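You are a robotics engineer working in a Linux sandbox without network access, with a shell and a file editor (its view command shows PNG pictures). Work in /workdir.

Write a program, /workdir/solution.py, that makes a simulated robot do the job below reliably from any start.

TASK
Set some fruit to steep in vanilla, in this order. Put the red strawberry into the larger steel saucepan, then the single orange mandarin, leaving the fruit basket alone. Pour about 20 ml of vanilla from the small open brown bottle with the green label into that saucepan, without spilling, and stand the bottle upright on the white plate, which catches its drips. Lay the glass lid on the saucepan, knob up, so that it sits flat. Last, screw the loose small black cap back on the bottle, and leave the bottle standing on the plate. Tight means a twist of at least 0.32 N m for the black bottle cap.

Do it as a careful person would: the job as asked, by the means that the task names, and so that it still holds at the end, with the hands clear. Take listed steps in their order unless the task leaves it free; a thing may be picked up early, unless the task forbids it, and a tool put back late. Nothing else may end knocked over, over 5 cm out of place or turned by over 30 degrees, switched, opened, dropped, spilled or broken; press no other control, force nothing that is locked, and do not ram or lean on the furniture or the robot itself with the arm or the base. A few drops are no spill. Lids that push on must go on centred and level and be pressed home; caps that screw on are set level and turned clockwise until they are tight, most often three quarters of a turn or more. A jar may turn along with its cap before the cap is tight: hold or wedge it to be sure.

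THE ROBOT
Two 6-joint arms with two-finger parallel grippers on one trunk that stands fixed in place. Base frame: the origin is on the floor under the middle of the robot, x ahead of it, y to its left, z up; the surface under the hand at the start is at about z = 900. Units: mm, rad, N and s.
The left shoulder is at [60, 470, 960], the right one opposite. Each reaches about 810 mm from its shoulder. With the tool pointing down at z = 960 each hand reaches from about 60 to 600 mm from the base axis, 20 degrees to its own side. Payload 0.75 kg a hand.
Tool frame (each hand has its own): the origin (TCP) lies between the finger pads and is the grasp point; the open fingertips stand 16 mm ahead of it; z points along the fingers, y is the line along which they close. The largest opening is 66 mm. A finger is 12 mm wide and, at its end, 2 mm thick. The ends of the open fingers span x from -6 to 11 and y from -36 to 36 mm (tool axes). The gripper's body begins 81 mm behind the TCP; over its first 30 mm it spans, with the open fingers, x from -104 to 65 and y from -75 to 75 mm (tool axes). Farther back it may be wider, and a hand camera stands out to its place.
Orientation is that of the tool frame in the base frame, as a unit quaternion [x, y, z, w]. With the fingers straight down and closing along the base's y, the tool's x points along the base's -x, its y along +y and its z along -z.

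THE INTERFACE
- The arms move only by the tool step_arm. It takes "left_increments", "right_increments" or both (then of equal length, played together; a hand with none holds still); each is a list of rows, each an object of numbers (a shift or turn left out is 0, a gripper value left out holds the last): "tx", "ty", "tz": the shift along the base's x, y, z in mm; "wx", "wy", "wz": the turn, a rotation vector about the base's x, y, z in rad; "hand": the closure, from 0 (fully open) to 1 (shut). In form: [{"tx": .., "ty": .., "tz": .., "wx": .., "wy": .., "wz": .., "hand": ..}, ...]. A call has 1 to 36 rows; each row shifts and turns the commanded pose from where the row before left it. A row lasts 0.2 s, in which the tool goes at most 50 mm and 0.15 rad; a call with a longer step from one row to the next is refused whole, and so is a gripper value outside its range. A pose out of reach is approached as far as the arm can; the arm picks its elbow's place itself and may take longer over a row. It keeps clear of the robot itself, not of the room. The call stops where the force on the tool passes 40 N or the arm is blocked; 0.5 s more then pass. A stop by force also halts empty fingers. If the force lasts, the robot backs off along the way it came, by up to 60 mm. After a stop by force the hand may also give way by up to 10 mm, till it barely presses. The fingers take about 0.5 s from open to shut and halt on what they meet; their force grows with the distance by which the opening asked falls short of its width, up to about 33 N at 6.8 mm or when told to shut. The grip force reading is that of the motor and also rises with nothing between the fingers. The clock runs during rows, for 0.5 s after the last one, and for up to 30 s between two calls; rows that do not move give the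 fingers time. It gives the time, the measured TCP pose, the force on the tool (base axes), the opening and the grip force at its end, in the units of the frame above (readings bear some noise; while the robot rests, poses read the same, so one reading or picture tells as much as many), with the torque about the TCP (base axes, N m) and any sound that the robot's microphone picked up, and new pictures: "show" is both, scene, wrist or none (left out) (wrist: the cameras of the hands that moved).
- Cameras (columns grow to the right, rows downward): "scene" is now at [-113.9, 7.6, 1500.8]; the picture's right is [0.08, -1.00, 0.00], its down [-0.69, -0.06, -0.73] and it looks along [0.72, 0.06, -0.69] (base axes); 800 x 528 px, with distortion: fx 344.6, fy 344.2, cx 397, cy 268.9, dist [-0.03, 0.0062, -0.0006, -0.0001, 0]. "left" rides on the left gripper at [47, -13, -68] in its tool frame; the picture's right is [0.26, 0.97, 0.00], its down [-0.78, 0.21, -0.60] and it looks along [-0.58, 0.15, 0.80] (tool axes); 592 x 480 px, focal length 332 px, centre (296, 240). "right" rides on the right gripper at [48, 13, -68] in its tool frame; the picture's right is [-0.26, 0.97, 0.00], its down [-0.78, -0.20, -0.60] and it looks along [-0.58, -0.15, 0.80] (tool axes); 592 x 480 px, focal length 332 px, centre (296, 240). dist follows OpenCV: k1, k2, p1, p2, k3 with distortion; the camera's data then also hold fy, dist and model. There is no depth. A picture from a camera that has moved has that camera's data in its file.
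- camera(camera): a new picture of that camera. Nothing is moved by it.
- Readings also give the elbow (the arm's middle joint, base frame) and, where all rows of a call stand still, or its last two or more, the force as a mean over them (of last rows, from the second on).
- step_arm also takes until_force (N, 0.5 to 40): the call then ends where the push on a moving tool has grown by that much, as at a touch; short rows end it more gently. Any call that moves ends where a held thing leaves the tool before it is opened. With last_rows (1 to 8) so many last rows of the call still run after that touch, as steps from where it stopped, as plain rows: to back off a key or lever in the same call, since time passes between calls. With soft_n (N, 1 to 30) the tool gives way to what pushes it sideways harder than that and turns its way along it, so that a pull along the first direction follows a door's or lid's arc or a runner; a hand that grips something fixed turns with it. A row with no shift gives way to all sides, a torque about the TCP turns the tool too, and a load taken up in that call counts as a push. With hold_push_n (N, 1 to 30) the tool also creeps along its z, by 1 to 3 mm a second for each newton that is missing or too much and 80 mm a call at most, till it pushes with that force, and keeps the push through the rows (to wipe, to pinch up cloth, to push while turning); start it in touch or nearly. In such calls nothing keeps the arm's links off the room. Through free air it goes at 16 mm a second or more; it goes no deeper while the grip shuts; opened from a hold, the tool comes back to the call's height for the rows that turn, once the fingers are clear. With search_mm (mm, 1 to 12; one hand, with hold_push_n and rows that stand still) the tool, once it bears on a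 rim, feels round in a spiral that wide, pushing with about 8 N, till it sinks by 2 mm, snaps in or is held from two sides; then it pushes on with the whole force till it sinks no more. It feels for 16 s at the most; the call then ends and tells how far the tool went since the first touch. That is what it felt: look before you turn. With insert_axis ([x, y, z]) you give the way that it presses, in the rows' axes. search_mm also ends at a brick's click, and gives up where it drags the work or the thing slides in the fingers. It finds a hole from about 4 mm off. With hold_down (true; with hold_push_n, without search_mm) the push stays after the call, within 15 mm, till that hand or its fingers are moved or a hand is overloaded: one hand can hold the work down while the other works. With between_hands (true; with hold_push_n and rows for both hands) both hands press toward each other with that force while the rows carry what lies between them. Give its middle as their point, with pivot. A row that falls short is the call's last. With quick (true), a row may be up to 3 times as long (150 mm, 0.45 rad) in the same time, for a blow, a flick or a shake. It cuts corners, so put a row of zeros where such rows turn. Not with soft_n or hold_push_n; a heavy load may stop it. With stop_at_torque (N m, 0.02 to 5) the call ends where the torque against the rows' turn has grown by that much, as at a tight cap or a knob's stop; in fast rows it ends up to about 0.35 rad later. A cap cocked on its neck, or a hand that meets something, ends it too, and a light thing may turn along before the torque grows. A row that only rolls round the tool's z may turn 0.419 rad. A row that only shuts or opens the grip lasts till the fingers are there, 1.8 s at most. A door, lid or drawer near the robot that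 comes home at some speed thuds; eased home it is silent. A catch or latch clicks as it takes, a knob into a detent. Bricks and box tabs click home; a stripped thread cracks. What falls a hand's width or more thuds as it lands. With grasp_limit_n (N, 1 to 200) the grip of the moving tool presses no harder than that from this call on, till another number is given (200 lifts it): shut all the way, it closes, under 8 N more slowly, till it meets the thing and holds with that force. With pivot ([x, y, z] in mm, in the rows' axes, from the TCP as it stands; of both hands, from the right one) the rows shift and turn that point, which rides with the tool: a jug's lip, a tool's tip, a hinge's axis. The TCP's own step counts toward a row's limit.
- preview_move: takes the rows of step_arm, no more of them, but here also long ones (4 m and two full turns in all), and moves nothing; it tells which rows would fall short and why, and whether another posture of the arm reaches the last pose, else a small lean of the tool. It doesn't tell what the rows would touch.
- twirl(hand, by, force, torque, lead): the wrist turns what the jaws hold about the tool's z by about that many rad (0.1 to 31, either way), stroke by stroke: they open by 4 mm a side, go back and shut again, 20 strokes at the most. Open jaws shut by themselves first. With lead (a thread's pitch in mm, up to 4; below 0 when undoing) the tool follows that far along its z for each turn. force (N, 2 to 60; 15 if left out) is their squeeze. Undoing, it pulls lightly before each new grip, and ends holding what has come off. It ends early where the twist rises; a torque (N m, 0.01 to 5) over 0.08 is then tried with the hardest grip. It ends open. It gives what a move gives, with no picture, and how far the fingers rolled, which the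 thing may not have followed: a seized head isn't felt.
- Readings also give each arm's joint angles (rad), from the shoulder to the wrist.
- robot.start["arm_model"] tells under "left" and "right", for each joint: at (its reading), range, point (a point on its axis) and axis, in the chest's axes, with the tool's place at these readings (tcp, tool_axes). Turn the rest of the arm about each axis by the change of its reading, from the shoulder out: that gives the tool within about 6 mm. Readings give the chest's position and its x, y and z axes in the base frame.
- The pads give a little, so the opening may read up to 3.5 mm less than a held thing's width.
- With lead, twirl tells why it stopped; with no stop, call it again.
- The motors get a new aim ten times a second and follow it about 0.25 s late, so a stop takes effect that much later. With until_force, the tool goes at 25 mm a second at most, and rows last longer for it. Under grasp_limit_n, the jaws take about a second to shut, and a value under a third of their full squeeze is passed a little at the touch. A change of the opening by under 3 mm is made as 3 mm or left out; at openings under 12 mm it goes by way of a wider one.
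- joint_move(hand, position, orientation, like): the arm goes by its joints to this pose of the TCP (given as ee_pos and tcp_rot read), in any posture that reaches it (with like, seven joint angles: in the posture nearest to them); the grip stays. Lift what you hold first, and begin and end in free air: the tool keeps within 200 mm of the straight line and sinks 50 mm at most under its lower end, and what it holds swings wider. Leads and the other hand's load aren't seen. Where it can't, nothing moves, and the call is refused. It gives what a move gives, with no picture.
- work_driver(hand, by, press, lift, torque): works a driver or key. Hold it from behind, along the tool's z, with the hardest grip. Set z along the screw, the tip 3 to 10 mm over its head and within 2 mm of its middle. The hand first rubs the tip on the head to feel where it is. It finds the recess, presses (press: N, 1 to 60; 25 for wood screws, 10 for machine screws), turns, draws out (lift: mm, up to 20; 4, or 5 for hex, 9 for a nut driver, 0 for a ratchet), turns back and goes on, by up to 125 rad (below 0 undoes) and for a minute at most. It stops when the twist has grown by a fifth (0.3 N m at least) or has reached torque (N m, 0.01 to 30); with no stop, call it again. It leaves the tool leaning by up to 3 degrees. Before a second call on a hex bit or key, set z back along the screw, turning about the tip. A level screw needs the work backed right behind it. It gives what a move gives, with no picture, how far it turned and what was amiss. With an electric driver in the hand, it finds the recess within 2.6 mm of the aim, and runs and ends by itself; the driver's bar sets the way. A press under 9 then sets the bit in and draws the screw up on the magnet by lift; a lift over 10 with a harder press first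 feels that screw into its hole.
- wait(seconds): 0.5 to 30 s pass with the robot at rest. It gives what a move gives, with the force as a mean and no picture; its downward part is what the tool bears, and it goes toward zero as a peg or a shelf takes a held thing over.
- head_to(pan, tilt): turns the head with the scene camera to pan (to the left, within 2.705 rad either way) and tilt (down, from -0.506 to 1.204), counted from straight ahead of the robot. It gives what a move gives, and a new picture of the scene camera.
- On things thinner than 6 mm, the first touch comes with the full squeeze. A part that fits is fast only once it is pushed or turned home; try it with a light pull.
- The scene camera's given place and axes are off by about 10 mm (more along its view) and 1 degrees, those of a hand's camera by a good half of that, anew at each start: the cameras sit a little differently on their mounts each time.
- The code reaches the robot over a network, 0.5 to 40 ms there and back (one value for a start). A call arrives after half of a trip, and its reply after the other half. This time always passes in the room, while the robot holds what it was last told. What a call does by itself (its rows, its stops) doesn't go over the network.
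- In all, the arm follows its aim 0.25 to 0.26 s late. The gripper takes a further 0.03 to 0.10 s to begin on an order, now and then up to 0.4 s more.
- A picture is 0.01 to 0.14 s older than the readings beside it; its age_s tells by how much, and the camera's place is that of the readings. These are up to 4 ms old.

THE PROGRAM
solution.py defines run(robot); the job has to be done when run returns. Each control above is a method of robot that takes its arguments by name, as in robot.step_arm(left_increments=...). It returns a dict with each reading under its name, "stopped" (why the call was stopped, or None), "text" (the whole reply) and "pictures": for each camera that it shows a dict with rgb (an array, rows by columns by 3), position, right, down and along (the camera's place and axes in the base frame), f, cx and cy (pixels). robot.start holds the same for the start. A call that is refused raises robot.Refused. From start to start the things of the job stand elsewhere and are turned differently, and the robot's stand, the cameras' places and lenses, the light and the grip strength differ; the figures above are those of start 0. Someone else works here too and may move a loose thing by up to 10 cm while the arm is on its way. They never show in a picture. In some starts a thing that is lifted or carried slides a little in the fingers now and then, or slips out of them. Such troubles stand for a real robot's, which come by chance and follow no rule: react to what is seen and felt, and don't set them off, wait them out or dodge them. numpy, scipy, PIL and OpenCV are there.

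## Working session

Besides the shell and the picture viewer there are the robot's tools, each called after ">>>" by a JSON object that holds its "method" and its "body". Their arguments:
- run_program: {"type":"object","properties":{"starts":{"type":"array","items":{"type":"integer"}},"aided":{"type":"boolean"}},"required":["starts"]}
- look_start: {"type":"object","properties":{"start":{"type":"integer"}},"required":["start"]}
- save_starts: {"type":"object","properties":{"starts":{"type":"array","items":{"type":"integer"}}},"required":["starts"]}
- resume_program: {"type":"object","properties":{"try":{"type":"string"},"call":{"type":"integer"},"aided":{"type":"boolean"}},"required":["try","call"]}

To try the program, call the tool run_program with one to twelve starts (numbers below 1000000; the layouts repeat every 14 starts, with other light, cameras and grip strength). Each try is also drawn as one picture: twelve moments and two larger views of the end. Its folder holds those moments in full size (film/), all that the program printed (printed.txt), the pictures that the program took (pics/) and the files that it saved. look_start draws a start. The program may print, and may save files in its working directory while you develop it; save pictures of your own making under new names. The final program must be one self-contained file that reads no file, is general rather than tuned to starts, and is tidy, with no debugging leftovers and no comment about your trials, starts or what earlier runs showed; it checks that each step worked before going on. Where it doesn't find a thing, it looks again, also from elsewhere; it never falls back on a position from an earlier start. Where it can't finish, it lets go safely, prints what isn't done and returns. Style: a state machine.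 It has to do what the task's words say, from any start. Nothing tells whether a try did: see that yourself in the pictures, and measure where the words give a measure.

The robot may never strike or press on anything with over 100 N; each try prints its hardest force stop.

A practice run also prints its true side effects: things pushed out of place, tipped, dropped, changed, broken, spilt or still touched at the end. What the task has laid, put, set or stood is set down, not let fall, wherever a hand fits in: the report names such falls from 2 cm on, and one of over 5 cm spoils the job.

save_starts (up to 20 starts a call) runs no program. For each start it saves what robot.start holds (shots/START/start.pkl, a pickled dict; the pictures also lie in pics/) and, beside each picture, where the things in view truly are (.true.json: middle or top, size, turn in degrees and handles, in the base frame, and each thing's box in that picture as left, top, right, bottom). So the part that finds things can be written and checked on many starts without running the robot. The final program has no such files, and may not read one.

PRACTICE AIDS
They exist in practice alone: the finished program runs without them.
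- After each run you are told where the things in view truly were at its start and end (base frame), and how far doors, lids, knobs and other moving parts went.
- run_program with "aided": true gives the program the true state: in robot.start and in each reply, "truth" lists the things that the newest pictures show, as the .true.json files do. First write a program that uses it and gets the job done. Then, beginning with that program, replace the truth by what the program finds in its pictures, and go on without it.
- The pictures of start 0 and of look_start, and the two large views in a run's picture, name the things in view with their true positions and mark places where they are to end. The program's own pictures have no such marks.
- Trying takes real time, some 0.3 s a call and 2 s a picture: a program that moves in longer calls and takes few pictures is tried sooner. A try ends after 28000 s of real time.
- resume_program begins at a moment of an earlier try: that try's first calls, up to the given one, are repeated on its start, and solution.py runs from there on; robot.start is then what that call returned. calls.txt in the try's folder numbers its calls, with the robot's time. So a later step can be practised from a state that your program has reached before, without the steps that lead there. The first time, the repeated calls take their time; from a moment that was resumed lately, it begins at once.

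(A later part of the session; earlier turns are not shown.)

```bash
cd /workdir/dev; cat parts/55_plans.py parts/57_gauge.py parts/45_room.py
```

```text
# ----------------------------------------------------------------------------------------------
# Plans: how to stand at a thing, how to reach into the pan, how to pour, where to look from
# ----------------------------------------------------------------------------------------------

class Grip:
    """How a thing is held: pinched at this height over its underside, this far ahead of the TCP.

    The fingers then stand at this width, and the thing may turn in them by about swivel.
    """

    def __init__(self, height, depth, width, force, precision, swivel, tilts, aside=3.0):
        self.height, self.pinch, self.width, self.force = height, np.array([aside, 0, depth]), width, force
        self.precision, self.swivel, self.tilts = precision, swivel, np.radians(tilts)

    def hold(self, tilt):
        """The thing's pose in the tool frame."""
        axes = tool_axes(0, tilt)
        return Pose(self.height * UP - axes @ self.pinch, axes).inverse()


GRIPS = {"strawberry": Grip(20, 11, 35, 5, 1.5, 0.0, (0, 12, 24, 36, 48), 5.0),
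         "mandarin": Grip(24, 11, 60, 5, 1.4, 0.0, (0, 12, 24, 36, 48), 5.0),
         "bottle": Grip(56, 1, 47, 200, 1.8, 0.05, (70,)),
         "lid": Grip(KNOB_HEIGHT, 5, 39, 200, 1.4, 0.02, (0, 15, 30, 40, 48, 55, 60, 65, 70)),
         "cap": Grip(8.5, 10, 26, 12, 1.1, 0.02, (0, 4, 8), 0.5)}
STEADYING = Grip(61, 7, 47, 200, 1.8, 0.05, (75,)).hold(np.radians(75))
TWISTING = Grip(8.5, 11, 26, 12, 1.1, 0.02, (0,), 0.0).hold(0)
STANDOFF, LIFT = 55.0, 22.0


def leaned_out(hand, pose, most=0.3):
    """The pose, with the hand leaning outward as far as the arm needs to reach it."""
    axis = np.cross(heading(bearing(hand, pose.p)), UP)
    for lean in np.arange(0, most + 0.01, 0.03):
        leaned = pose.turned(lean * axis, pose.p)
        if span(hand, leaned) < FULL_SPAN:
            break
    return leaned


class Stance:
    """A tool pose at a thing, with the pose drawn back from it and the one lifted over it."""

    def __init__(self, hand, place, yaw, held):
        self.hand, self.place, self.yaw, self.held, self.cost = hand, place, yaw, held, 0.0
        self.down = Pose(place, rot_z(yaw)) @ held.inverse()

    @property
    def back(self):
        return leaned_out(self.hand, self.down.shifted(-STANDOFF * self.down.R[:, 2]))

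    @property
    def up(self):
        return leaned_out(self.hand, self.down.shifted(LIFT * UP))

    def at(self, place, held=None):
        return Stance(self.hand, place, self.yaw, held or self.held)


def forearm_roll(hand, pose):
    return inverse(hand, pose, slack=1.0)[3]


def plan_stance(room, hand, name, place, held, like=0.0, onward=None):
    """The best heading from which to take or put a thing held in this way, or None.

    The forearm's roll stays near like, so that the thing keeps level on its way. The hand must
    also be able to shift the thing to the place onward.
    """
    hand_points, options, best = hand_skin(hand, MAX_OPENING), [], None
    for turn in np.linspace(-3, 3, 41):
        stance = Stance(hand, place, bearing(hand, place) + turn, held)
        strains = [strain(hand, stance.at(spot).down) for spot in (place, onward) if spot is not None]
        if None not in strains:
            stance.cost = sum(strains) + 0.1 * abs(turn) + 0.4 * abs(forearm_roll(hand, stance.down) - like)
            options.append(stance)
    for stance in sorted(options, key=lambda option: option.cost):
        if best is not None and stance.cost > best.cost:
            break
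        back, points = stance.back, stance.down.place(hand_points)
        strains = strain(hand, back), strain(hand, stance.up)
        swept = np.vstack([points, back.place(hand_points), forearm_skin(hand, inverse(hand, stance.down))])
        space = min(room.above_ground(points[hand_points[:, 2] < -60]) + 3, room.clearance(swept, [name]))
        if None not in strains and space > 6 and room.above_ground(points) > 1:
            stance.cost += 0.3 * max(strains) + 0.08 * max(20 - space, 0)
            best = stance if best is None or stance.cost < best.cost else best
    return best


def plan_grasp(room, hand, name, like=0.0):
    """The best stance from which to take a thing where it stands, or None."""
    best = None
    for tilt in GRIPS[name].tilts:
        if best is not None and best.cost < 1.5 * tilt:
            break
        stance = plan_stance(room, hand, name, room.places[name], GRIPS[name].hold(tilt), like)
        if stance is not None:
            stance.cost += 1.5 * tilt
            best = stance if best is None or stance.cost < best.cost else best
    return best


class Descent:
    """The tool poses that take a fruit down into the pan, and how far it still has to fall."""

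    def __init__(self, poses, fall):
        self.poses, self.fall = poses, fall


def plan_descent(room, hand, name, centre, margin=2.5):
    """The lowest place in the pan to which the hand gets a fruit whose centre it holds like this."""
    pan, radius = room.places["pan"], KINDS[name].columns[0][0]
    yaw, rim = bearing(hand, pan), pan[2] + PAN_HEIGHT
    hand_points = hand_skin(hand, min(GRIPS[name].width + 12, MAX_OPENING))
    hand_points = hand_points[hand_points[:, 2] > -130]
    spots = np.mgrid[-54:55:6, -42:43:14, 0:1].reshape(3, -1).T @ rot_z(yaw).T + at_height(pan, 0)
    spots = spots[flat_distance(spots, pan) < PAN_INSIDE - radius - 6]
    crowding = 0.1 * np.maximum(30 - flat_distance(spots, pan), 0)
    for other in FRUIT:
        if other != name and room.in_pan(room.places[other]):
            gap = flat_distance(spots, room.places[other]) - radius - KINDS[other].columns[0][0]
            crowding = 0.5 * np.maximum(-gap, 0)
    resting = pan[2] + PAN_FLOOR + GRIPS[name].height
    tilts, lowest, options = np.radians(np.arange(0, 68, 1.5)), [], []
    for tilt in tilts:
        offsets = (hand_points - centre) @ tool_axes(yaw, tilt).T
        gap = PAN_INSIDE - flat_distance(spots[:, None] + offsets, pan)
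        needed = rim + np.sqrt(np.clip(margin**2 - np.maximum(gap, 0) ** 2, 0, None)) - offsets[:, 2]
        lowest.append(np.maximum(np.where(gap < margin, needed, 0).max(1), resting + 3))
        options += [(cost + tilt, len(lowest) - 1, index) for index, cost in enumerate(lowest[-1] + crowding)]

    def tool(level, index, z):
        axes = tool_axes(yaw, tilts[level])
        pose = Pose(at_height(spots[index], z) - axes @ centre, axes)
        fits = span(hand, pose) < FULL_SPAN and z >= lowest[level][index]
        return pose if fits and strain(hand, pose) is not None else None

    for _, level, index in sorted(options):
        z, poses = lowest[level][index], []
        for height in np.linspace(z, max(rim + radius + 22, z + 10), 6):
            steeper = range(level, len(tilts) if poses else level + 1)
            poses.append(next(filter(None, (tool(k, index, height) for k in steeper)), None))
            if poses[-1] is None:
                break
        else:
            return Descent(poses[::-1], z - resting)
    return None


def bottle_tilt(tool, held):
    return angle_between(tool.R @ held.R[:, 2], UP)


def rolled(pose, angle):
    return Pose(pose.p, pose.R @ rot_z(angle))


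class Pouring:
    """The tool pose over the pan with the bottle still upright, and the way that the wrist rolls."""

    def __init__(self, upright, way, last, cost):
        self.upright, self.way, self.last, self.cost = upright, way, last, cost

    def poses(self, first=0.0):
        return [rolled(self.upright, self.way * self.last * share) for share in np.linspace(first, 1, 6)]


def plan_pouring(room, hand, held, side):
    """Where the hand stands, turned to this side, so that a roll of the wrist alone pours."""
    pan, best = room.places["pan"], None
    points = np.vstack([hand_skin(hand, GRIPS["bottle"].width), held.place(load_skin("bottle"))])
    mouth, yaw = held.place([0, 0, BOTTLE_HEIGHT]), bearing(hand, pan)
    fruit = [place for name, place in room.places.items() if name != "pan" and room.in_pan(place)]
    rolls = np.linspace(0, 2.0, 11)
    for tilt in np.radians([62, 70, 78]):
        for way in (-1, 1):
            tips = [bottle_tilt(Pose(R=tool_axes(0, tilt, way * roll)), held) for roll in rolls]
            pouring, last = np.interp(np.radians([86, 101]), tips, rolls)
            offsets = np.vstack([points @ tool_axes(0, tilt, way * roll).T for roll in np.linspace(0, last, 6)])
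            for turn in side * np.array([0.28, 0.38, 0.5, 0.7, 0.9]):
                axes = tool_axes(yaw + turn, tilt, way * pouring)
                ahead = unit(at_height(axes @ held.R[:, 2], 0))
                for short, aside in ((0, 0), (20, 0), (20, 20), (20, -20), (0, 25), (0, -25), (38, 0)):
                    lip = pan - short * heading(yaw) + aside * heading(yaw + np.pi / 2)
                    landing = lip + 15 * ahead
                    tcp = at_height(lip - axes @ mouth, 0)
                    cost = (0.02 * max(flat_distance(lip, pan), flat_distance(landing, pan))
                            + sum(0.01 * max(45 - flat_distance(landing, place), 0) for place in fruit))
                    if best is not None and cost > best.cost:
                        continue
                    swept = tcp + offsets @ rot_z(yaw + turn).T
                    over = flat_distance(swept, pan) < PAN_RIM + 15
                    tcp[2] = pan[2] + PAN_HEIGHT + 14 - swept[over, 2].min()
                    upright = Pose(tcp, tool_axes(yaw + turn, tilt))
                    strains = strain(hand, upright), strain(hand, rolled(upright, way * last))
                    if None in strains or abs(inverse(hand, upright)[5] + way * last) > 2.9:
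                        continue
                    cost += max(strains) + 0.01 * (tcp[2] + (axes @ mouth)[2] - pan[2] - PAN_HEIGHT)
                    if best is None or cost < best.cost:
                        best = Pouring(upright, way, last, cost)
    return best


def vantage(hand, target, side=0.0):
    """A pose from which the hand's camera sees a place and a good way round it."""
    yaw, distance = bearing(hand, target) + side, flat_distance(target, SHOULDER[hand])
    return leaned_out(hand, polar_pose(hand, yaw, np.clip(distance - 90, 220, 600), 1085, 0), 0.9)


def overhead(hand, target, short=45.0, side=0.0):
    """A pose with the hand rolled over, from which its camera looks steeply down on a place."""
    radius = min(flat_distance(target, SHOULDER[hand]) - short, 690)
    pose = polar_pose(hand, bearing(hand, target) + side, radius, 1165, 0.8, 2.9 * INWARD[hand])
    return leaned_out(hand, pose, 0.6)


def unblocked(eye, points, blockers):
    return cKDTree(unit(blockers - eye)).query(unit(points - eye), distance_upper_bound=0.1)[0] > 0.07


def over_pan_wall(pan, eye, points):
    """Which points of the pan's floor its wall does not hide."""
    at_rim = points + (eye - points) * (PAN_HEIGHT - PAN_FLOOR) / (eye[2] - pan[2] - PAN_FLOOR)
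    return (flat_distance(points, pan) < PAN_INSIDE - 8) & (flat_distance(at_rim, pan) < PAN_INSIDE - 3)


def plan_watch(hand, pan, points, swept, blockers):
    """The pose from which the idle hand sees most of the points, clear of what the other one sweeps."""
    swept, own, best = cKDTree(swept), hand_skin(hand, MAX_OPENING), (0.0, None)
    for short in (70, 100, 130, 170, 220):
        for side in (0, -0.1, 0.1, -0.2, 0.2):
            pose = overhead(hand, pan, short, side)
            if strain(hand, pose) is None or swept.query(pose.place(own), distance_upper_bound=60)[0].min() < 55:
                continue
            camera = pose @ NOMINAL_MOUNT[hand]
            seen = camera.local(points)
            shown = (np.all(np.abs(seen[:, :2]) < seen[:, 2:] * [0.85, 0.68], 1)
                     & ((points[:, 2] > pan[2] + PAN_HEIGHT) | over_pan_wall(pan, camera.p, points))
                     & unblocked(camera.p, points, np.vstack([blockers, pose.place(own[:2 * len(FINGER_SKIN)])])))
            merit = shown.mean() * np.cos(angle_between(camera.p - pan, UP))
            best = max(best, (merit, pose), key=lambda option: option[0])
    if best[1] is None:
        raise Trouble("there is no place from which to watch the pan")
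    return best[1]


def with_thing(room, name, place):
    """The room as it would be with the thing at this place (None: gone)."""
    other = Room()
    other.places = {key: value for key, value in {**room.places, name: place}.items() if value is not None}
    return other


def plan_standing(room, hand, held, like):
    """The stance that stands the bottle on the plate where it leaves room to take the cap."""
    plate, options = room.places["plate"], []
    spots = [spot for spot in room.free_spots("bottle") if room.on_plate(spot)]
    for spot in sorted(spots, key=lambda spot: flat_distance(spot, plate) / 4
                       - min(flat_distance(spot, room.places["cap"]), 100))[:6]:
        stance = plan_stance(room, hand, "bottle", spot, held, like)
        if stance is not None:
            grasps = [plan_grasp(with_thing(room, "bottle", spot), capper, "cap") for capper in HANDS]
            stance.cost += min([grasp.cost for grasp in grasps if grasp] + [4])
            options.append(stance)
    return min(options, key=lambda option: option.cost, default=None)


def capping_place(room, capper):
    """The bottle's pose on the plate, as near its middle and as upright as the capping arm allows."""
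    plate = room.places["plate"] + PLATE_FLOOR * UP
    yaw = bearing(capper, plate)
    for offset, lean in [(offset, 0) for offset in (0, 13, 26, 38)] + [(38, lean) for lean in np.arange(0.03, 0.3, 0.03)]:
        spot = plate - offset * heading(yaw)
        bottle = Pose(spot).turned(lean * np.cross(UP, -heading(yaw)), spot - BOTTLE_RADIUS * heading(yaw))
        if span(capper, bottle @ Pose([0, 0, BOTTLE_HEIGHT + 22], tool_axes(yaw, 0))) < FULL_SPAN - 5:
            return bottle, lean
    return None, np.inf


# ----------------------------------------------------------------------------------------------
# Measuring the vanilla: from its first drops on, the bottle gives an even amount for each degree
# ----------------------------------------------------------------------------------------------

WANTED_ML = 20.0
ML_PER_DEGREE = 5.0
DRY_TILT, LAST_TILT, TILT_STEP = 77.0, 100.0, 0.4     # degrees
FIRST_STAINS, FIRST_ML = 40.0, 3.0    # when so many square mm are stained, so much is on its way


class Lookout:
    """Compares pictures of a resting camera with one of the dry pan."""

    def __init__(self, dry, pan):
        self.dry = dry
        self.inside = ~dry.hiding(pan + PAN_HEIGHT * UP + (PAN_INSIDE - 6) * radials(FULL_CIRCLE)).clear & dry.clear
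        self.pixel_area = (np.linalg.norm(dry.pose.p - pan) / dry.f) ** 2

    def stains(self, picture, in_front):
        """The area of the new dark spots in the pan, beside what the clouds of points in front hide."""
        self.inside &= cv2.erode(self.dry.hiding(*in_front).clear.astype(np.uint8), np.ones((15, 15))) > 0
        before, now = (np.log(cv2.GaussianBlur(shot.grey, (0, 0), 0.7) + 12) for shot in (self.dry, picture))
        shade = cv2.blur((before - now) * self.inside, (31, 31))
        darker = cv2.erode(before, np.ones((3, 3))) - now - np.maximum(shade, 0)
        return self.pixel_area * np.sum(darker[self.inside] > 0.2)
# ----------------------------------------------------------------------------------------------
# The shape of the hand, and the room that it has
# ----------------------------------------------------------------------------------------------

# Cross sections (z, x from, x to, y from, y to) in the tool frame; a finger's y counts from the
# half opening.
FINGER_SHAPE = ((15.5, -2, 9, 0, 3), (-14.5, -12, 15, 3, 15), (-38, -22, 19, 5, 24),
                (-50, -29, 28, 6, 29), (-62, -30, 24, 6, 29), (-76, -25, 20, 6, 29))
BODY_SHAPES = (((-77, -30, 25, -75, 75), (-103, -30, 25, -75, 75)),
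               ((-108, -104, -100, -25, 25), (-125, -112, -55, -25, 25), (-140, -119, -40, -25, 25),
                (-160, -78, -35, -25, 25)),
               ((-103, -40, 20, -32, 32), (-200, -35, 35, -35, 35)))


def skin(sections, spacing):
    """Points on the sides and ends of a body given by rectangular cross sections."""
    sections = np.array(sections, float)
    levels = np.vstack([np.linspace(a, b, int((a[0] - b[0]) / spacing) + 1, endpoint=False)
                        for a, b in zip(sections, sections[1:])] + [sections[-1]])
    points = []
    for z, x0, x1, y0, y1 in levels:
        x, y = np.meshgrid(np.linspace(x0, x1, int((x1 - x0) / spacing) + 2),
                           np.linspace(y0, y1, int((y1 - y0) / spacing) + 2))
        outside = (x == x0) | (x == x1) | (y == y0) | (y == y1) | (z == levels[0, 0])
        points.append(np.c_[x[outside], y[outside], np.full(outside.sum(), z)])
    return np.vstack(points)


COUNTER_FRONT = 275.0
FINGER_SKIN = skin(FINGER_SHAPE, 10)
BODY_SKIN = np.vstack([skin(shape, 15) for shape in BODY_SHAPES])
CAMERA_SKIN = skin(((-69, 44, 52, -13, 13), (-80, 40, 66, -13, 13), (-96, 48, 58, -13, 13)), 13)


def hand_skin(hand, opening):
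    finger = FINGER_SKIN + [0, opening / 2, 0]
    return np.vstack([finger, finger * [1, -1, 1], BODY_SKIN, CAMERA_SKIN + [0, 15 * INWARD[hand], 0]])


def forearm_skin(hand, q):
    """Points on the underside of the forearm, in the base frame."""
    elbow, wrist, _ = arm_chain(hand, q)
    across = 32 * heading(q[0] + np.pi / 2)
    return (np.linspace(wrist, elbow, 16)[:, None] + [across - 15 * UP, -35 * UP, -across - 15 * UP]).reshape(-1, 3)


def load_skin(name):
    return np.vstack([radius * radials(FULL_CIRCLE[::5]) + z * UP
                      for radius, top in KINDS[name].columns for z in (0, top)])


def strain(hand, pose):
    """How ill a pose suits the arm: stretched out, wrist straight or rolled far. None: out of reach."""
    q = inverse(hand, pose)
    if q is None or q[4] < 0.22:
        return None
    return (3 * max(0.75 - q[2], 0) + 0.8 * max(1.2 - q[2], 0) + 3 * max(0.5 - q[4], 0)
            + 2 * max(q[4] - 1.9, 0) + max(abs(q[3]) - 1.9, 0) + 0.5 * max(abs(q[5]) - 2.2, 0))


class Room:
    """Where the things of the job stand."""

    def __init__(self):
        self.places = {}

    def in_pan(self, point):
        return "pan" in self.places and flat_distance(point, self.places["pan"]) < PAN_INSIDE

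    def on_plate(self, point):
        return "plate" in self.places and flat_distance(point, self.places["plate"]) < PLATE_WELL + 10

    def floor(self, name, point):
        """The height at which the thing would stand at this point."""
        if name == "lid" and self.in_pan(point):
            return COUNTER + LID_SEAT
        if name in SMALL and self.on_plate(point):
            return COUNTER + PLATE_FLOOR
        return COUNTER + PAN_FLOOR * (name in FRUIT and self.in_pan(point))

    def above_ground(self, points):
        """The least height of the points over the counter and the plate."""
        radius = flat_distance(points, self.places["plate"])
        plate = np.interp(radius, [PLATE_WELL, PLATE_RIM, PLATE_RIM + 3, PLATE_RIM + 8],
                          [PLATE_FLOOR, PLATE_HEIGHT, PLATE_HEIGHT, 0])
        return (points[:, 2] - COUNTER - plate).min()

    def clearance(self, points, without=()):
        """The least distance of the points from the things, each taken as upright columns."""
        columns = np.array([[*place[:2], radius, place[2] + top] for name, place in self.places.items()
                            if name not in without for radius, top in KINDS[name].columns] + [[0, 0, 0, 0]])
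        points = points[points[:, 2] < max(columns[:, 3].max() + 40, points[:, 2].min() + 1)]
        aside = flat_distance(points[:, None], columns) - columns[:, 2]
        above = points[:, 2:] - columns[:, 3]
        return np.where((aside > 0) & (above > 0), np.hypot(aside, above), np.maximum(aside, above)).min()

    def free_spots(self, name):
        """Places to stand a thing on: first on the plate, then on the counter beside it."""
        plate, radius = self.places["plate"], KINDS[name].columns[0][0]
        offsets = [0, (PLATE_WELL - radius - 2) / 2, PLATE_WELL - radius - 2,
                   PLATE_RIM + radius + 15, PLATE_RIM + radius + 60, PLATE_RIM + radius + 110]
        for offset in offsets:
            for angle in np.linspace(0, 2 * np.pi, 16 if offset else 1, endpoint=False):
                spot = plate + offset * heading(angle)
                spot = at_height(spot, self.floor(name, spot))
                if (COUNTER_FRONT + radius + 15 < spot[0] < self.places["pan"][0] - 40
                        and self.clearance(spot[None] + UP, [name]) > radius + 10):
                    yield spot
```

```bash
cd /workdir/dev; cat parts/10_geometry.py parts/50_arms.py; cat devkit.py exp.sh e14.py sub.py lg.sh
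```

```text
import copy

import cv2
import numpy as np
from scipy.ndimage import map_coordinates
from scipy.optimize import least_squares
from scipy.spatial import cKDTree
from scipy.spatial.transform import Rotation

# ----------------------------------------------------------------------------------------------
# Geometry and kinematics (mm, rad)
# ----------------------------------------------------------------------------------------------

HANDS = ("right", "left")
INWARD = {"right": 1.0, "left": -1.0}
OTHER = {"right": "left", "left": "right"}
SHOULDER = {"right": np.array([60.0, -470.0, 960.0]), "left": np.array([60.0, 470.0, 960.0])}
UPPER_ARM, FOREARM, HAND_LENGTH, UPPER_BEND = 305.9, 300.0, 199.7, 0.1965
JOINT_LOW = np.array([-3.0, -1.75, 0.42, -3.0, -1.78, -3.02])
JOINT_HIGH = np.array([3.0, 1.17, 3.0, 3.0, 2.16, 3.02])
FULL_SPAN = UPPER_ARM + FOREARM - 7
MAX_OPENING = 66.0
COUNTER = 900.0
UP = np.array([0.0, 0.0, 1.0])


class Trouble(Exception):
    """A step did not work."""


def unit(v):
    return v / np.linalg.norm(v, axis=-1, keepdims=True)


def rot(vector):
    return Rotation.from_rotvec(vector).as_matrix()


def rotvec(matrix):
    return Rotation.from_matrix(matrix).as_rotvec()


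def rot_y(a):
    return np.array([[np.cos(a), 0, np.sin(a)], [0, 1, 0], [-np.sin(a), 0, np.cos(a)]])


def rot_z(a):
    return np.array([[np.cos(a), -np.sin(a), 0], [np.sin(a), np.cos(a), 0], [0, 0, 1]])


def heading(a):
    return np.array([np.cos(a), np.sin(a), 0.0])


def at_height(point, z):
    return np.array([point[0], point[1], z], float)


def flat_distance(a, b):
    return np.linalg.norm(np.asarray(a)[..., :2] - np.asarray(b)[..., :2], axis=-1)


def angle_between(a, b):
    return np.arccos(np.clip(unit(a) @ unit(b), -1, 1))


class Pose:
    """A rigid transform: position p and axes R."""

    def __init__(self, p=(0.0, 0.0, 0.0), R=np.eye(3)):
        self.p, self.R = np.array(p, float), np.array(R, float)

    def __matmul__(self, other):
        return Pose(self.p + self.R @ other.p, self.R @ other.R)

    def inverse(self):
        return Pose(-self.R.T @ self.p, self.R.T)

    def place(self, points):
        return np.asarray(points, float) @ self.R.T + self.p

    def local(self, points):
        return (np.asarray(points, float) - self.p) @ self.R

    def shifted(self, offset):
        return Pose(self.p + offset, self.R)

    def nudged(self, step):
        """Shifted by step[:3] and turned about its own origin by step[3:]."""
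        return Pose(self.p + step[:3], rot(step[3:]) @ self.R)

    def turned(self, vector, pivot):
        return Pose(pivot + rot(vector) @ (self.p - pivot), rot(vector) @ self.R)

    def step_to(self, other):
        return np.r_[other.p - self.p, rotvec(other.R @ self.R.T)]


def tool_axes(yaw, tilt, roll=0.0):
    """Fingers down, leaning forward by tilt toward the heading yaw, rolled about themselves."""
    return rot_z(yaw) @ rot_y(np.pi - tilt) @ rot_z(roll)


def bearing(hand, point):
    """The heading from a shoulder to a point."""
    return np.arctan2(point[1] - SHOULDER[hand][1], point[0] - SHOULDER[hand][0])


def polar_pose(hand, yaw, radius, z, tilt, roll=0.0):
    return Pose(at_height(SHOULDER[hand] + radius * heading(yaw), z), tool_axes(yaw, tilt, roll))


def arm_chain(hand, q):
    """Elbow, wrist and tool pose at the joint angles q."""
    elbow = SHOULDER[hand] + UPPER_ARM * (rot_z(q[0]) @ rot_y(q[1] + UPPER_BEND))[:, 2]
    forearm = rot_z(q[0]) @ rot_y(q[1] + q[2])
    wrist = elbow + FOREARM * forearm[:, 2]
    axes = forearm @ rot_z(q[3]) @ rot_y(q[4]) @ rot_z(q[5])
    return elbow, wrist, Pose(wrist + HAND_LENGTH * axes[:, 2], axes)


def forward(hand, q):
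    return arm_chain(hand, q)[2]


def inverse(hand, pose, slack=0.0):
    """Joint angles (elbow up, wrist bent down) for a tool pose, or None beyond the limits."""
    wrist = pose.p - HAND_LENGTH * pose.R[:, 2] - SHOULDER[hand]
    length = np.linalg.norm(wrist)
    if not 100 < length < UPPER_ARM + FOREARM:
        return None
    yaw = np.arctan2(wrist[1], wrist[0])
    lean = np.arctan2(np.hypot(wrist[0], wrist[1]), wrist[2])
    upper = lean - np.arccos((UPPER_ARM**2 + length**2 - FOREARM**2) / (2 * UPPER_ARM * length))
    fore = lean + np.arccos((FOREARM**2 + length**2 - UPPER_ARM**2) / (2 * FOREARM * length))
    W = (rot_z(yaw) @ rot_y(fore)).T @ pose.R
    q = np.array([yaw, upper - UPPER_BEND, fore - upper + UPPER_BEND, np.arctan2(W[1, 2], W[0, 2]),
                  np.arccos(np.clip(W[2, 2], -1, 1)), np.arctan2(W[2, 1], -W[2, 0])])
    margin = slack * np.array([0.03, 0.03, 0.15, 0.03, 0.03, 0.03])
    return q if np.all((q > JOINT_LOW - margin) & (q < JOINT_HIGH + margin)) else None


def span(hand, pose):
    """The distance from shoulder to wrist."""
    return np.linalg.norm(pose.p - HAND_LENGTH * pose.R[:, 2] - SHOULDER[hand])


def read_joints(reply, hand):
    q = np.array(reply[hand + "_joint angles"], float)[[0, 1, 3, 4, 5, 6]]
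    return q * np.where([1, 0, 0, 1, 0, 1], INWARD[hand], 1.0)


# ----------------------------------------------------------------------------------------------
# The arms
# ----------------------------------------------------------------------------------------------

SAG = np.array([0.0, 0.011, 0.012, 0.0, 0.0, 0.0])
OFFSET_SPREAD = np.array([0.01, 0.008, 0.008, 0.04, 0.02, 0.03])
PLAY = np.array([0.003, 0.004, 0.004, 0.02, 0.01, 0.015])
ROW_KEYS = ("tx", "ty", "tz", "wx", "wy", "wz")
MAX_ROWS = 36
JOINT_PACE = np.array([1500, 1500, 1200, 900, 900, 700])


def jacobian(hand, q):
    pose = forward(hand, q)
    return np.transpose([pose.step_to(forward(hand, q + 1e-5 * d)) / 1e-5 for d in np.eye(6)])


def dead_band(hand, q):
    """How far each joint's command must lead before the joint overcomes its friction."""
    reach = flat_distance(arm_chain(hand, q)[1], SHOULDER[hand])
    return np.array([0.002, 0.0075 + 0.000026 * reach, 0.0055, 0.002, 0.0025, 0.002])


def eased(count):
    """Shares of a move after each row, gentle at both ends."""
    t = np.arange(1, count + 1) / count
    return t - 0.7 * np.sin(2 * np.pi * t) / (2 * np.pi)


class Rig:
    """The robot, its latest readings and the map that its cameras go by."""

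    def __init__(self, robot):
        self.robot, self.readings, self.map = robot, dict(robot.start), None
        self.arms = {hand: Arm(self, hand) for hand in HANDS}

    def call(self, control, **arguments):
        try:
            reply = getattr(self.robot, control)(**arguments)
        except self.robot.Refused as refusal:
            raise Trouble(f"{control} was refused: {refusal}") from refusal
        self.readings.update(reply)
        return reply


class Arm:
    """One arm. Its poses are true ones: the readings corrected by what its camera has seen."""

    def __init__(self, rig, hand):
        self.rig, self.hand = rig, hand
        self.mount = NOMINAL_MOUNT[hand]
        self.offset = np.zeros(6)    # true joint angles less their readings
        self.rest = np.zeros(3)      # the position error that those offsets leave
        self.load = None             # the name of the thing held
        self.held = Pose()           # its pose in the tool frame
        self.wound = np.zeros(6)     # where each joint stands in its friction's dead band

    @property
    def joints(self):
        return read_joints(self.rig.readings, self.hand) + self.offset

    @property
    def pose(self):
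        return forward(self.hand, self.joints).shifted(self.rest)

    @property
    def opening(self):
        return self.rig.readings[self.hand + "_gripper_width"]

    @property
    def twist(self):
        """The torque with which the hand turns something clockwise about the tool's z."""
        return -np.dot(self.rig.readings[self.hand + "_moment"], self.pose.R[:, 2])

    def skin(self):
        """Points on the hand and on what it holds, in the tool frame."""
        points = hand_skin(self.hand, self.opening)
        return np.vstack([points, self.held.place(load_skin(self.load))]) if self.load else points

    def solve(self, pose):
        q = inverse(self.hand, pose.shifted(-self.rest), slack=1.0)
        if q is None:
            raise Trouble(f"the {self.hand} arm cannot reach {np.round(pose.p)}")
        return q

    def picture(self):
        reply = self.rig.call("camera", camera=self.hand)
        picture = Picture(reply["pictures"][self.hand], self.hand, self.opening)
        picture.pose = self.pose @ self.mount
        picture.mask_fingers(self.mount)
        return picture

    def look(self):
        """A picture whose pose, and the arm's with it, is corrected on the counter's speckles."""
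        picture = self.picture()
        self.rig.map.locate(picture)
        if picture.located:
            self.believe(picture.pose @ self.mount.inverse())
        return picture

    def believe(self, pose):
        weight = 1 / np.array([0.7, 0.7, 0.7, 0.001, 0.001, 0.001])
        for _ in range(2):
            J = jacobian(self.hand, self.joints) * weight[:, None]
            error = forward(self.hand, self.joints).step_to(pose) * weight
            self.offset = self.offset + np.linalg.solve(J.T @ J + np.diag(OFFSET_SPREAD**-2), J.T @ error)
        self.rest = pose.p - forward(self.hand, self.joints).p

    def wobble(self, point):
        """The basis of the errors that the arm's play leaves in the pose of a point on it."""
        turns = about(jacobian(self.hand, self.joints) * PLAY, self.pose.p, point)
        return np.c_[turns, np.eye(6)[:, :3]]

    def parts(self):
        """Clouds of points whose hulls cover the fingers, the hand, the forearm and the upper arm."""
        elbow, wrist, _ = arm_chain(self.hand, self.joints)
        points, count = self.pose.place(hand_skin(self.hand, self.opening)), len(FINGER_SKIN)
        ball = 45 * np.vstack([np.eye(3), -np.eye(3)])
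        return [points[:count], points[count:2 * count], points[2 * count:],
                np.vstack([wrist + ball, elbow + ball]), np.vstack([SHOULDER[self.hand] + ball, elbow + ball])]

    def rows_along(self, path, by_turns):
        """Rows that lead the joints through the path, ahead by their friction.

        By turns, the one of shoulder and elbow that stands still is eased first.
        """
        previous, way = self.joints, np.zeros(6)
        aims = [previous + self.wound - SAG]
        for q in path:
            idle = (q == previous) & np.array([0, 1, 1, 0, 0, 0], bool)
            if by_turns and idle.any():
                self.wound, way = np.where(idle, 0, self.wound), np.where(idle, 0, way)
                aims.append(previous + self.wound - SAG)
            turning = (np.abs(q - previous) > 0.0004) & (np.sign(q - previous) != way)
            way = np.where(turning, np.sign(q - previous), way)
            jump = 0.85 * turning * (way * dead_band(self.hand, q) - self.wound)
            self.wound = self.wound + jump
            if len(aims) == 1 and abs(jump[1]) > 0.008:
                aims.append(previous + self.wound - SAG)
            aims.append(q + self.wound - SAG)
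            previous = q
        poses = [forward(self.hand, aim - self.offset) for aim in aims]
        rows = []
        for step in (a.step_to(b) for a, b in zip(poses, poses[1:])):
            parts = int(max(np.linalg.norm(step[:3]) / 49, np.linalg.norm(step[3:]) / 0.147)) + 1
            rows += [dict(zip(ROW_KEYS, map(float, step / parts)))] * parts
        return rows, way

    def send(self, rows, **options):
        for begin in range(0, len(rows), MAX_ROWS):
            reply = self.rig.call("step_arm", **{self.hand + "_increments": rows[begin:begin + MAX_ROWS]},
                                  **options)
            if reply["stopped"]:
                self.wound = np.minimum(SAG, dead_band(self.hand, self.joints))
                return reply["stopped"]
        return None

    def play(self, path, still=1, by_turns=False, **options):
        """Moves through the path of joint angles; returns why the move was stopped, or None."""
        first = self.joints
        rows, way = self.rows_along(path, by_turns)
        rows += [{}] * still
        stopped = self.send(rows, **options)
        if stopped:
            return stopped
        band = dead_band(self.hand, self.joints)
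        farthest_back = (np.vstack([first, path]) * way).min(0)
        freed = self.joints * way - farthest_back > 0.002
        self.wound = np.where(freed, way * band, np.clip(self.wound + path[-1] - self.joints, -band, band))
        return None

    def stairs(self, path):
        """The path with shoulder and elbow taking turns, whichever raises the hand first."""
        steps = [self.joints]
        for index, q in enumerate(path):
            change = (q - steps[-1])[1:3]
            if change.prod() < 0 and min(q[2], steps[-1][2]) < 1.15:
                if np.abs(change * [2, 1]).max() < 0.05 and index < len(path) - 1:
                    continue
                steps.append(np.where(np.arange(6) == 1 + change.argmax(), steps[-1], q))
            steps.append(q)
        return np.array(steps[1:])

    def move(self, path):
        """Plays a path. An outstretched arm is often stopped by its own friction: it then goes on,
        with shoulder and elbow taking turns, for as long as that gets it further."""
        path, in_vain = np.array(path), 0
        stopped = self.play(path)
        while stopped:
            if span(self.hand, self.pose) < 530 or in_vain > 2:
                raise Trouble(f"the {self.hand} arm was stopped: {stopped}")
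            gaps = np.abs(path - self.joints).sum(1)
            if gaps[-1] < 0.03:
                return
            in_vain += gaps.argmin() == 0 or len(path) == 1
            path = path[min(gaps.argmin() + 1, len(path) - 1):]
            stopped = self.play(self.stairs(path), by_turns=True)

    def rows_for(self, goal, speed):
        step = self.pose.step_to(goal)
        return int(max(np.linalg.norm(step[:3]) / (0.2 * speed), np.linalg.norm(step[3:]) * 700 / speed)) + 1

    def arc_to(self, goal, speed, rise=0.0):
        """The joints' shortest way to the pose, with the shoulder raised by rise in its middle."""
        start, end = self.joints, self.solve(goal)
        count = max(self.rows_for(goal, speed), int((np.abs(end - start) * JOINT_PACE).max() / speed))
        shares = eased(count + int(rise * 2000 / speed))[:, None]
        bump = np.sqrt(np.abs(np.sin(np.pi * shares))) * rise * np.array([0, -1, 0, 0, 0, 0])
        return np.clip(start + shares * (end - start) + bump, JOINT_LOW - 0.15, JOINT_HIGH + 0.03)

    def swing(self, goal, speed=200):
        self.move(self.arc_to(goal, speed))

    def line_to(self, goal, speed):
        start = self.pose
        step = start.step_to(goal)
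        return [self.solve(start.nudged(share * step)) for share in eased(self.rows_for(goal, speed))]

    def through(self, poses, speed):
        """The joint angles along straight lines through the poses, at an even pace."""
        corners = np.array([self.joints] + [self.solve(pose) for pose in poses])
        places = np.array([self.pose.p] + [pose.p for pose in poses])
        lengths = np.r_[0, np.cumsum(np.linalg.norm(np.diff(places, axis=0), axis=1) + 1e-3)]
        at = lengths[-1] * eased(int(lengths[-1] / (0.2 * speed)) + 1)
        return np.transpose([np.interp(at, lengths, angles) for angles in corners.T])

    def line(self, goal, speed=100):
        self.move(self.line_to(goal, speed))

    def settle(self, goal, within=1.0, along=np.zeros(3), point=np.zeros(3), tries=5):
        """Creeps up to a near pose, leaving the smallest corrections to the wrist.

        What counts is the place of a point of the tool frame, and that hardly in the direction along.
        """
        weight = np.diag(1 / np.array([1, 1, 1, 0.012, 0.012, 0.012]))
        weight[:3, :3] -= 0.85 * np.outer(along, along)
        weight = weight @ about(np.eye(6), goal.p, goal.place(point))
        for _ in range(tries):
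            error = weight @ self.pose.step_to(goal)
            if np.linalg.norm(error[:3]) < within and np.linalg.norm(error[3:]) < 1.5 * within:
                break
            J = weight @ jacobian(self.hand, self.joints)
            reluctance = np.array([100, 150, 60, 15, 15, 15.0])
            step = np.linalg.solve(J.T @ J + np.diag(reluctance**2), J.T @ error)
            step[np.abs(step) < 0.0008] = 0
            self.move([self.joints + step])
        note("settled", self, goal, _)

    def grip(self, opening, force=200, rows=3):
        """Opens or shuts the fingers; returns the opening at which they come to rest."""
        closure = float(np.clip(1 - opening / MAX_OPENING, 0, 1))
        for _ in range(2):
            if not self.send([{"hand": closure}] + [{}] * rows, grasp_limit_n=force):
                break
        return self.opening


import pickle, os, time, traceback
np.set_printoptions(precision=1,suppress=True,linewidth=200)
TN={'pan':'saucepan','plate':'side plate','lid':'saucepan lid','strawberry':'strawberry','mandarin':'mandarin','bottle':'vanilla extract bottle','cap':'black bottle cap'}
LOG=[];G={}
def log(*a): LOG.append('[%d %.0f] '%(G['spy'].n,G['spy'].last.get('time',0))+' '.join(str(x) for x in a))
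def say(*a): log(*a);print(LOG[-1])
class Spy:
    def __init__(s,robot): s.robot=robot;s.start=s.last=robot.start;s.Refused=robot.Refused;s.truth={};s.n=0;s.note(robot.start);s.notes=[];G['spy']=s;s.npic=0
    def note(s,r):
        for t in r.get('truth',[]) or []:
            o=s.truth.get(t['name'])
            if o and t['name'] in TN.values() and t['name'] not in G['job'].stowed and np.linalg.norm(np.array(o['centre'])-t['centre'])>3 and t['name'] not in [TN.get(a.load) for a in G['job'].arms.values()]: log('TRUTH moved',t['name'],o['centre'],t['centre'],t.get('tilt'),'tcp',[a.pose.p for a in G['job'].arms.values()])
            s.truth[t['name']]=t
    def __getattr__(s,name):
        def f(**k):
            t0=time.time();r=getattr(s.robot,name)(**k);s.notes.append((name,time.time()-t0,r.get('time')));s.n+=1
            if 'time' in r: s.last=r
            s.note(r)
            if r.get('stopped'): log('STOP',r['stopped'][:95],'spans',[round(span(h,a.pose)) for h,a in G['job'].arms.items()])
            for l in r['text'].split('\n'):
                if 'sound' in l or 'heard' in l: say(l)
            if name=='twirl' or 'search_mm' in k: log(name,' | '.join(l for l in r['text'].split('\n') if not l.startswith(('left_','right_','chest','head','time'))))
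            return r
        return f
KEEP=[]
def keep(tag,*x): KEEP.append((tag,)+x);return x[0]
def tr(name):
    t=G['spy'].truth.get(TN[name]);return t and (t['centre'],t.get('tilt'))
def err(a,b): e=a.step_to(b);return '%s %s'%(e[:3],np.degrees(e[3:]))
def rel(hand=None):
    spy=G['spy']
    if not spy.truth: return ''
    spy.camera(camera=hand or [a.hand for a in G['job'].arms.values() if a.load=='cap'][0]);c,b=spy.truth[TN['cap']],spy.truth[TN['bottle']]
    return 'cap-bottle %s tilts %s %s yaws %s %s b %s'%(np.array(c['centre'])-b['centre'],c.get('tilt'),b.get('tilt'),c['yaw'],b['yaw'],b['centre'])
def note(tag,*a):
    if tag=='fit': log('    fit',a[0],a[1],a[2].p,'%.2f %.2f'%a[3:])
    elif tag=='sight':
        log('  sight',a[0],a[2],'truth',tr(a[0]),[getattr(p,'matches',0)*(1 if p.located else -1) for p in a[1]][:2])
        if len(a[1])==1: keep('sight',a[1][0],a[0],a[2],G['spy'].n)
    elif tag=='settled': log('  settled',a[0].hand,err(a[0].pose,a[1]),a[2])
    elif tag=='hold': log('  hold',a[0].load,'w%.1f'%a[0].opening,err(a[0].held,a[2]),'%.2f %.2f'%a[3:],a[1].located,tr(a[0].load));keep('hold',a[1],a[0].load,a[0].mount,a[2],G['spy'].n)
    elif tag=='took': log('  took',a[1],a[0].hand,'w%.1f'%a[0].opening,'tilt %.0f'%np.degrees(angle_between(a[2].down.R[:,2],-UP)),err(a[0].pose,a[2].down))
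    elif tag=='lowered': log('  lowered',a[0].load,err(a[0].pose,a[1].down))
    elif tag=='descended': log('  descended fall %.0f'%a[1].fall,err(a[0].pose,a[1].poses[-1]))
    elif tag=='survey':
        for p in a[0]: keep('survey',p)
    elif tag=='glance':
        log('  glance',a[0],a[1],a[2],'%.2f'%a[3])
    elif tag=='align': log('  align',a[1],a[2].located,err(Pose(a[3]),a[4]),'%.2f %.2f'%a[5:],tr(a[1]));keep('fit',a[2],a[1],a[4],G['spy'].n)
    elif tag=='lid': log('  lid seen',a[1].p-a[2],np.degrees(rotvec(rot(np.cross(UP,a[1].R[:,2])))),'%.2f %.2f'%a[3:],tr('lid'));keep('fit',a[0],'lid',a[1],G['spy'].n)
    elif tag=='mouth':
        log('  mouth',a[2].p,a[2].p-a[1].p,'%.2f %.2f'%a[3:],tr('bottle'))
        for p in a[0]: keep('fit',p,'mouth',a[2],G['spy'].n)
    elif tag=='dry': keep('dry',a[0],a[1],G['spy'].n)
    elif tag=='pouring': log('  pouring tilt %.1f stains %.0f'%a[1:3],tr('bottle'));keep('pour',a[0],a[1],a[3],G['spy'].n)
    elif tag=='seating': log('  seating',a[0],rel())
    elif tag=='stroke': log('  stroke q5 %.2f w %.1f twist %.2f -> %.2f'%(a[0].joints[5],a[0].opening,a[1],a[0].twist),rel(a[0].hand),bool(a[2]))
    elif tag=='state':
        log('STATE',a[0]);save_state(G['job'],a[0])
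        if a[0] in G['until'] or a[0]=='recover' and G.get('strict'): raise Halt
    elif tag=='trouble': log('TROUBLE',*a)
    elif tag=='keep': keep(*a,G['spy'].n)
    else: log(' ',tag,*a)
def pack(x):
    if isinstance(x,Picture): return {**x.__dict__,'grey':None,'tones':{},'pose':(x.pose.p,x.pose.R),'clear':np.packbits(x.clear)}
    return (x.p,x.R) if isinstance(x,Pose) else x
def dump():
    pickle.dump([tuple(pack(x) for x in k) for k in KEEP],open('keep.pkl','wb'))
    open('log.txt','w').write('\n'.join(LOG)+'\n')
def freeze(x):
    if isinstance(x,(Pose,Speckles,CounterMap,Room)): return ('@',type(x).__name__,freeze(x.__dict__))
    return {k:freeze(v) for k,v in x.items()} if isinstance(x,dict) else x
def thaw(x):
    if isinstance(x,tuple) and len(x)==3 and isinstance(x[0],str) and x[0]=='@':
        c=globals()[x[1]];o=c.__new__(c);o.__dict__.update(thaw(x[2]));return o
    return {k:thaw(v) for k,v in x.items()} if isinstance(x,dict) else x
def save_state(job,state):
    if job.rig.map is None: return
    if not G.get('mapsaved'): G['mapsaved']=1;pickle.dump(freeze(job.rig.map),open('map.pkl','wb'))
    pickle.dump(freeze({'job':{k:v for k,v in job.__dict__.items() if k not in('rig','arms')},'readings':{k:v for k,v in job.rig.readings.items() if k not in('pictures','truth')},'arms':{h:{k:v for k,v in a.__dict__.items() if k!='rig'} for h,a in job.arms.items()}}),open('state_%d.pkl'%G['spy'].n,'wb'))
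def load_state(job,run,n):
    d=thaw(pickle.load(open('/workdir/runs/%s/state_%d.pkl'%(run,n),'rb')));job.__dict__.update(d['job']);job.rig.map=thaw(pickle.load(open('/workdir/runs/%s/map.pkl'%run,'rb')))
    job.rig.readings={**d['readings'],**job.rig.readings};G['spy'].n=n
    for h,a in job.arms.items(): a.__dict__.update(d['arms'][h])
class Halt(Exception): pass
def states(job,until=(),hook=None):
    G['until'],G['hook']=until,hook
    try: job.work()
    except Halt: log('END')
def run(robot):
    spy=Spy(robot);G['job']=job=Job(spy)
    try: body(job,spy)
    except Exception: say(traceback.format_exc()[-900:])
    finally:
        dump();print('sim %.0f s, real %.0f s'%(spy.last.get('time',0),sum(n[1] for n in spy.notes)))
#!/bin/bash
cd /workdir/dev; cat parts/[1-6]*.py devkit.py $1 > ../solution.py
def empty(job,spy):
    arm=job.holder('bottle');job.alone(arm.hand)
    way=G['way']
    spot=polar_pose(arm.hand,0.05*INWARD[arm.hand],380,1060,0).p
    job.travel(arm,Pose(spot,tool_axes(bearing(arm.hand,spot)+0.35*job.side,np.radians(70))))
    job.tip(arm,way,85,40);arm.move(arm.joints+np.outer(np.linspace(0,0.9*way,8)[1:],ROLL));job.rig.call('wait',seconds=7);log('emptied',np.degrees(bottle_tilt(arm.pose,arm.held)))
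def body(job,spy):
    Job.dose0=Job.dose
    def dose(self,arm,watcher,way): G['way']=way;self.dose0(arm,watcher,way)
    Job.dose=dose
    states(job,['stand_bottle'])
    if 'poured' in job.done: say('poured',job.poured);empty(job,spy)
def sub(p,*pairs):
    p='/workdir/dev/parts/'+p;s=open(p).read()
    for a,b in pairs:
        assert s.count(a)==1,(p,a,s.count(a));s=s.replace(a,b)
    open(p,'w').write(s)
def between(p,a,b,new):
    p='/workdir/dev/parts/'+p;s=open(p).read();assert s.count(a)==1,(a,s.count(a));i=s.index(a);j=s.index(b,i+1) if b else len(s)
    open(p,'w').write(s[:i]+new+s[j:])
#!/bin/bash
# lg.sh run [from-state]
grep -v '^\[[0-9 ]*\]     fit' /workdir/runs/$1/log.txt | sed -n "/STATE $2/,\$p" | cut -c1-${3:-170}
```

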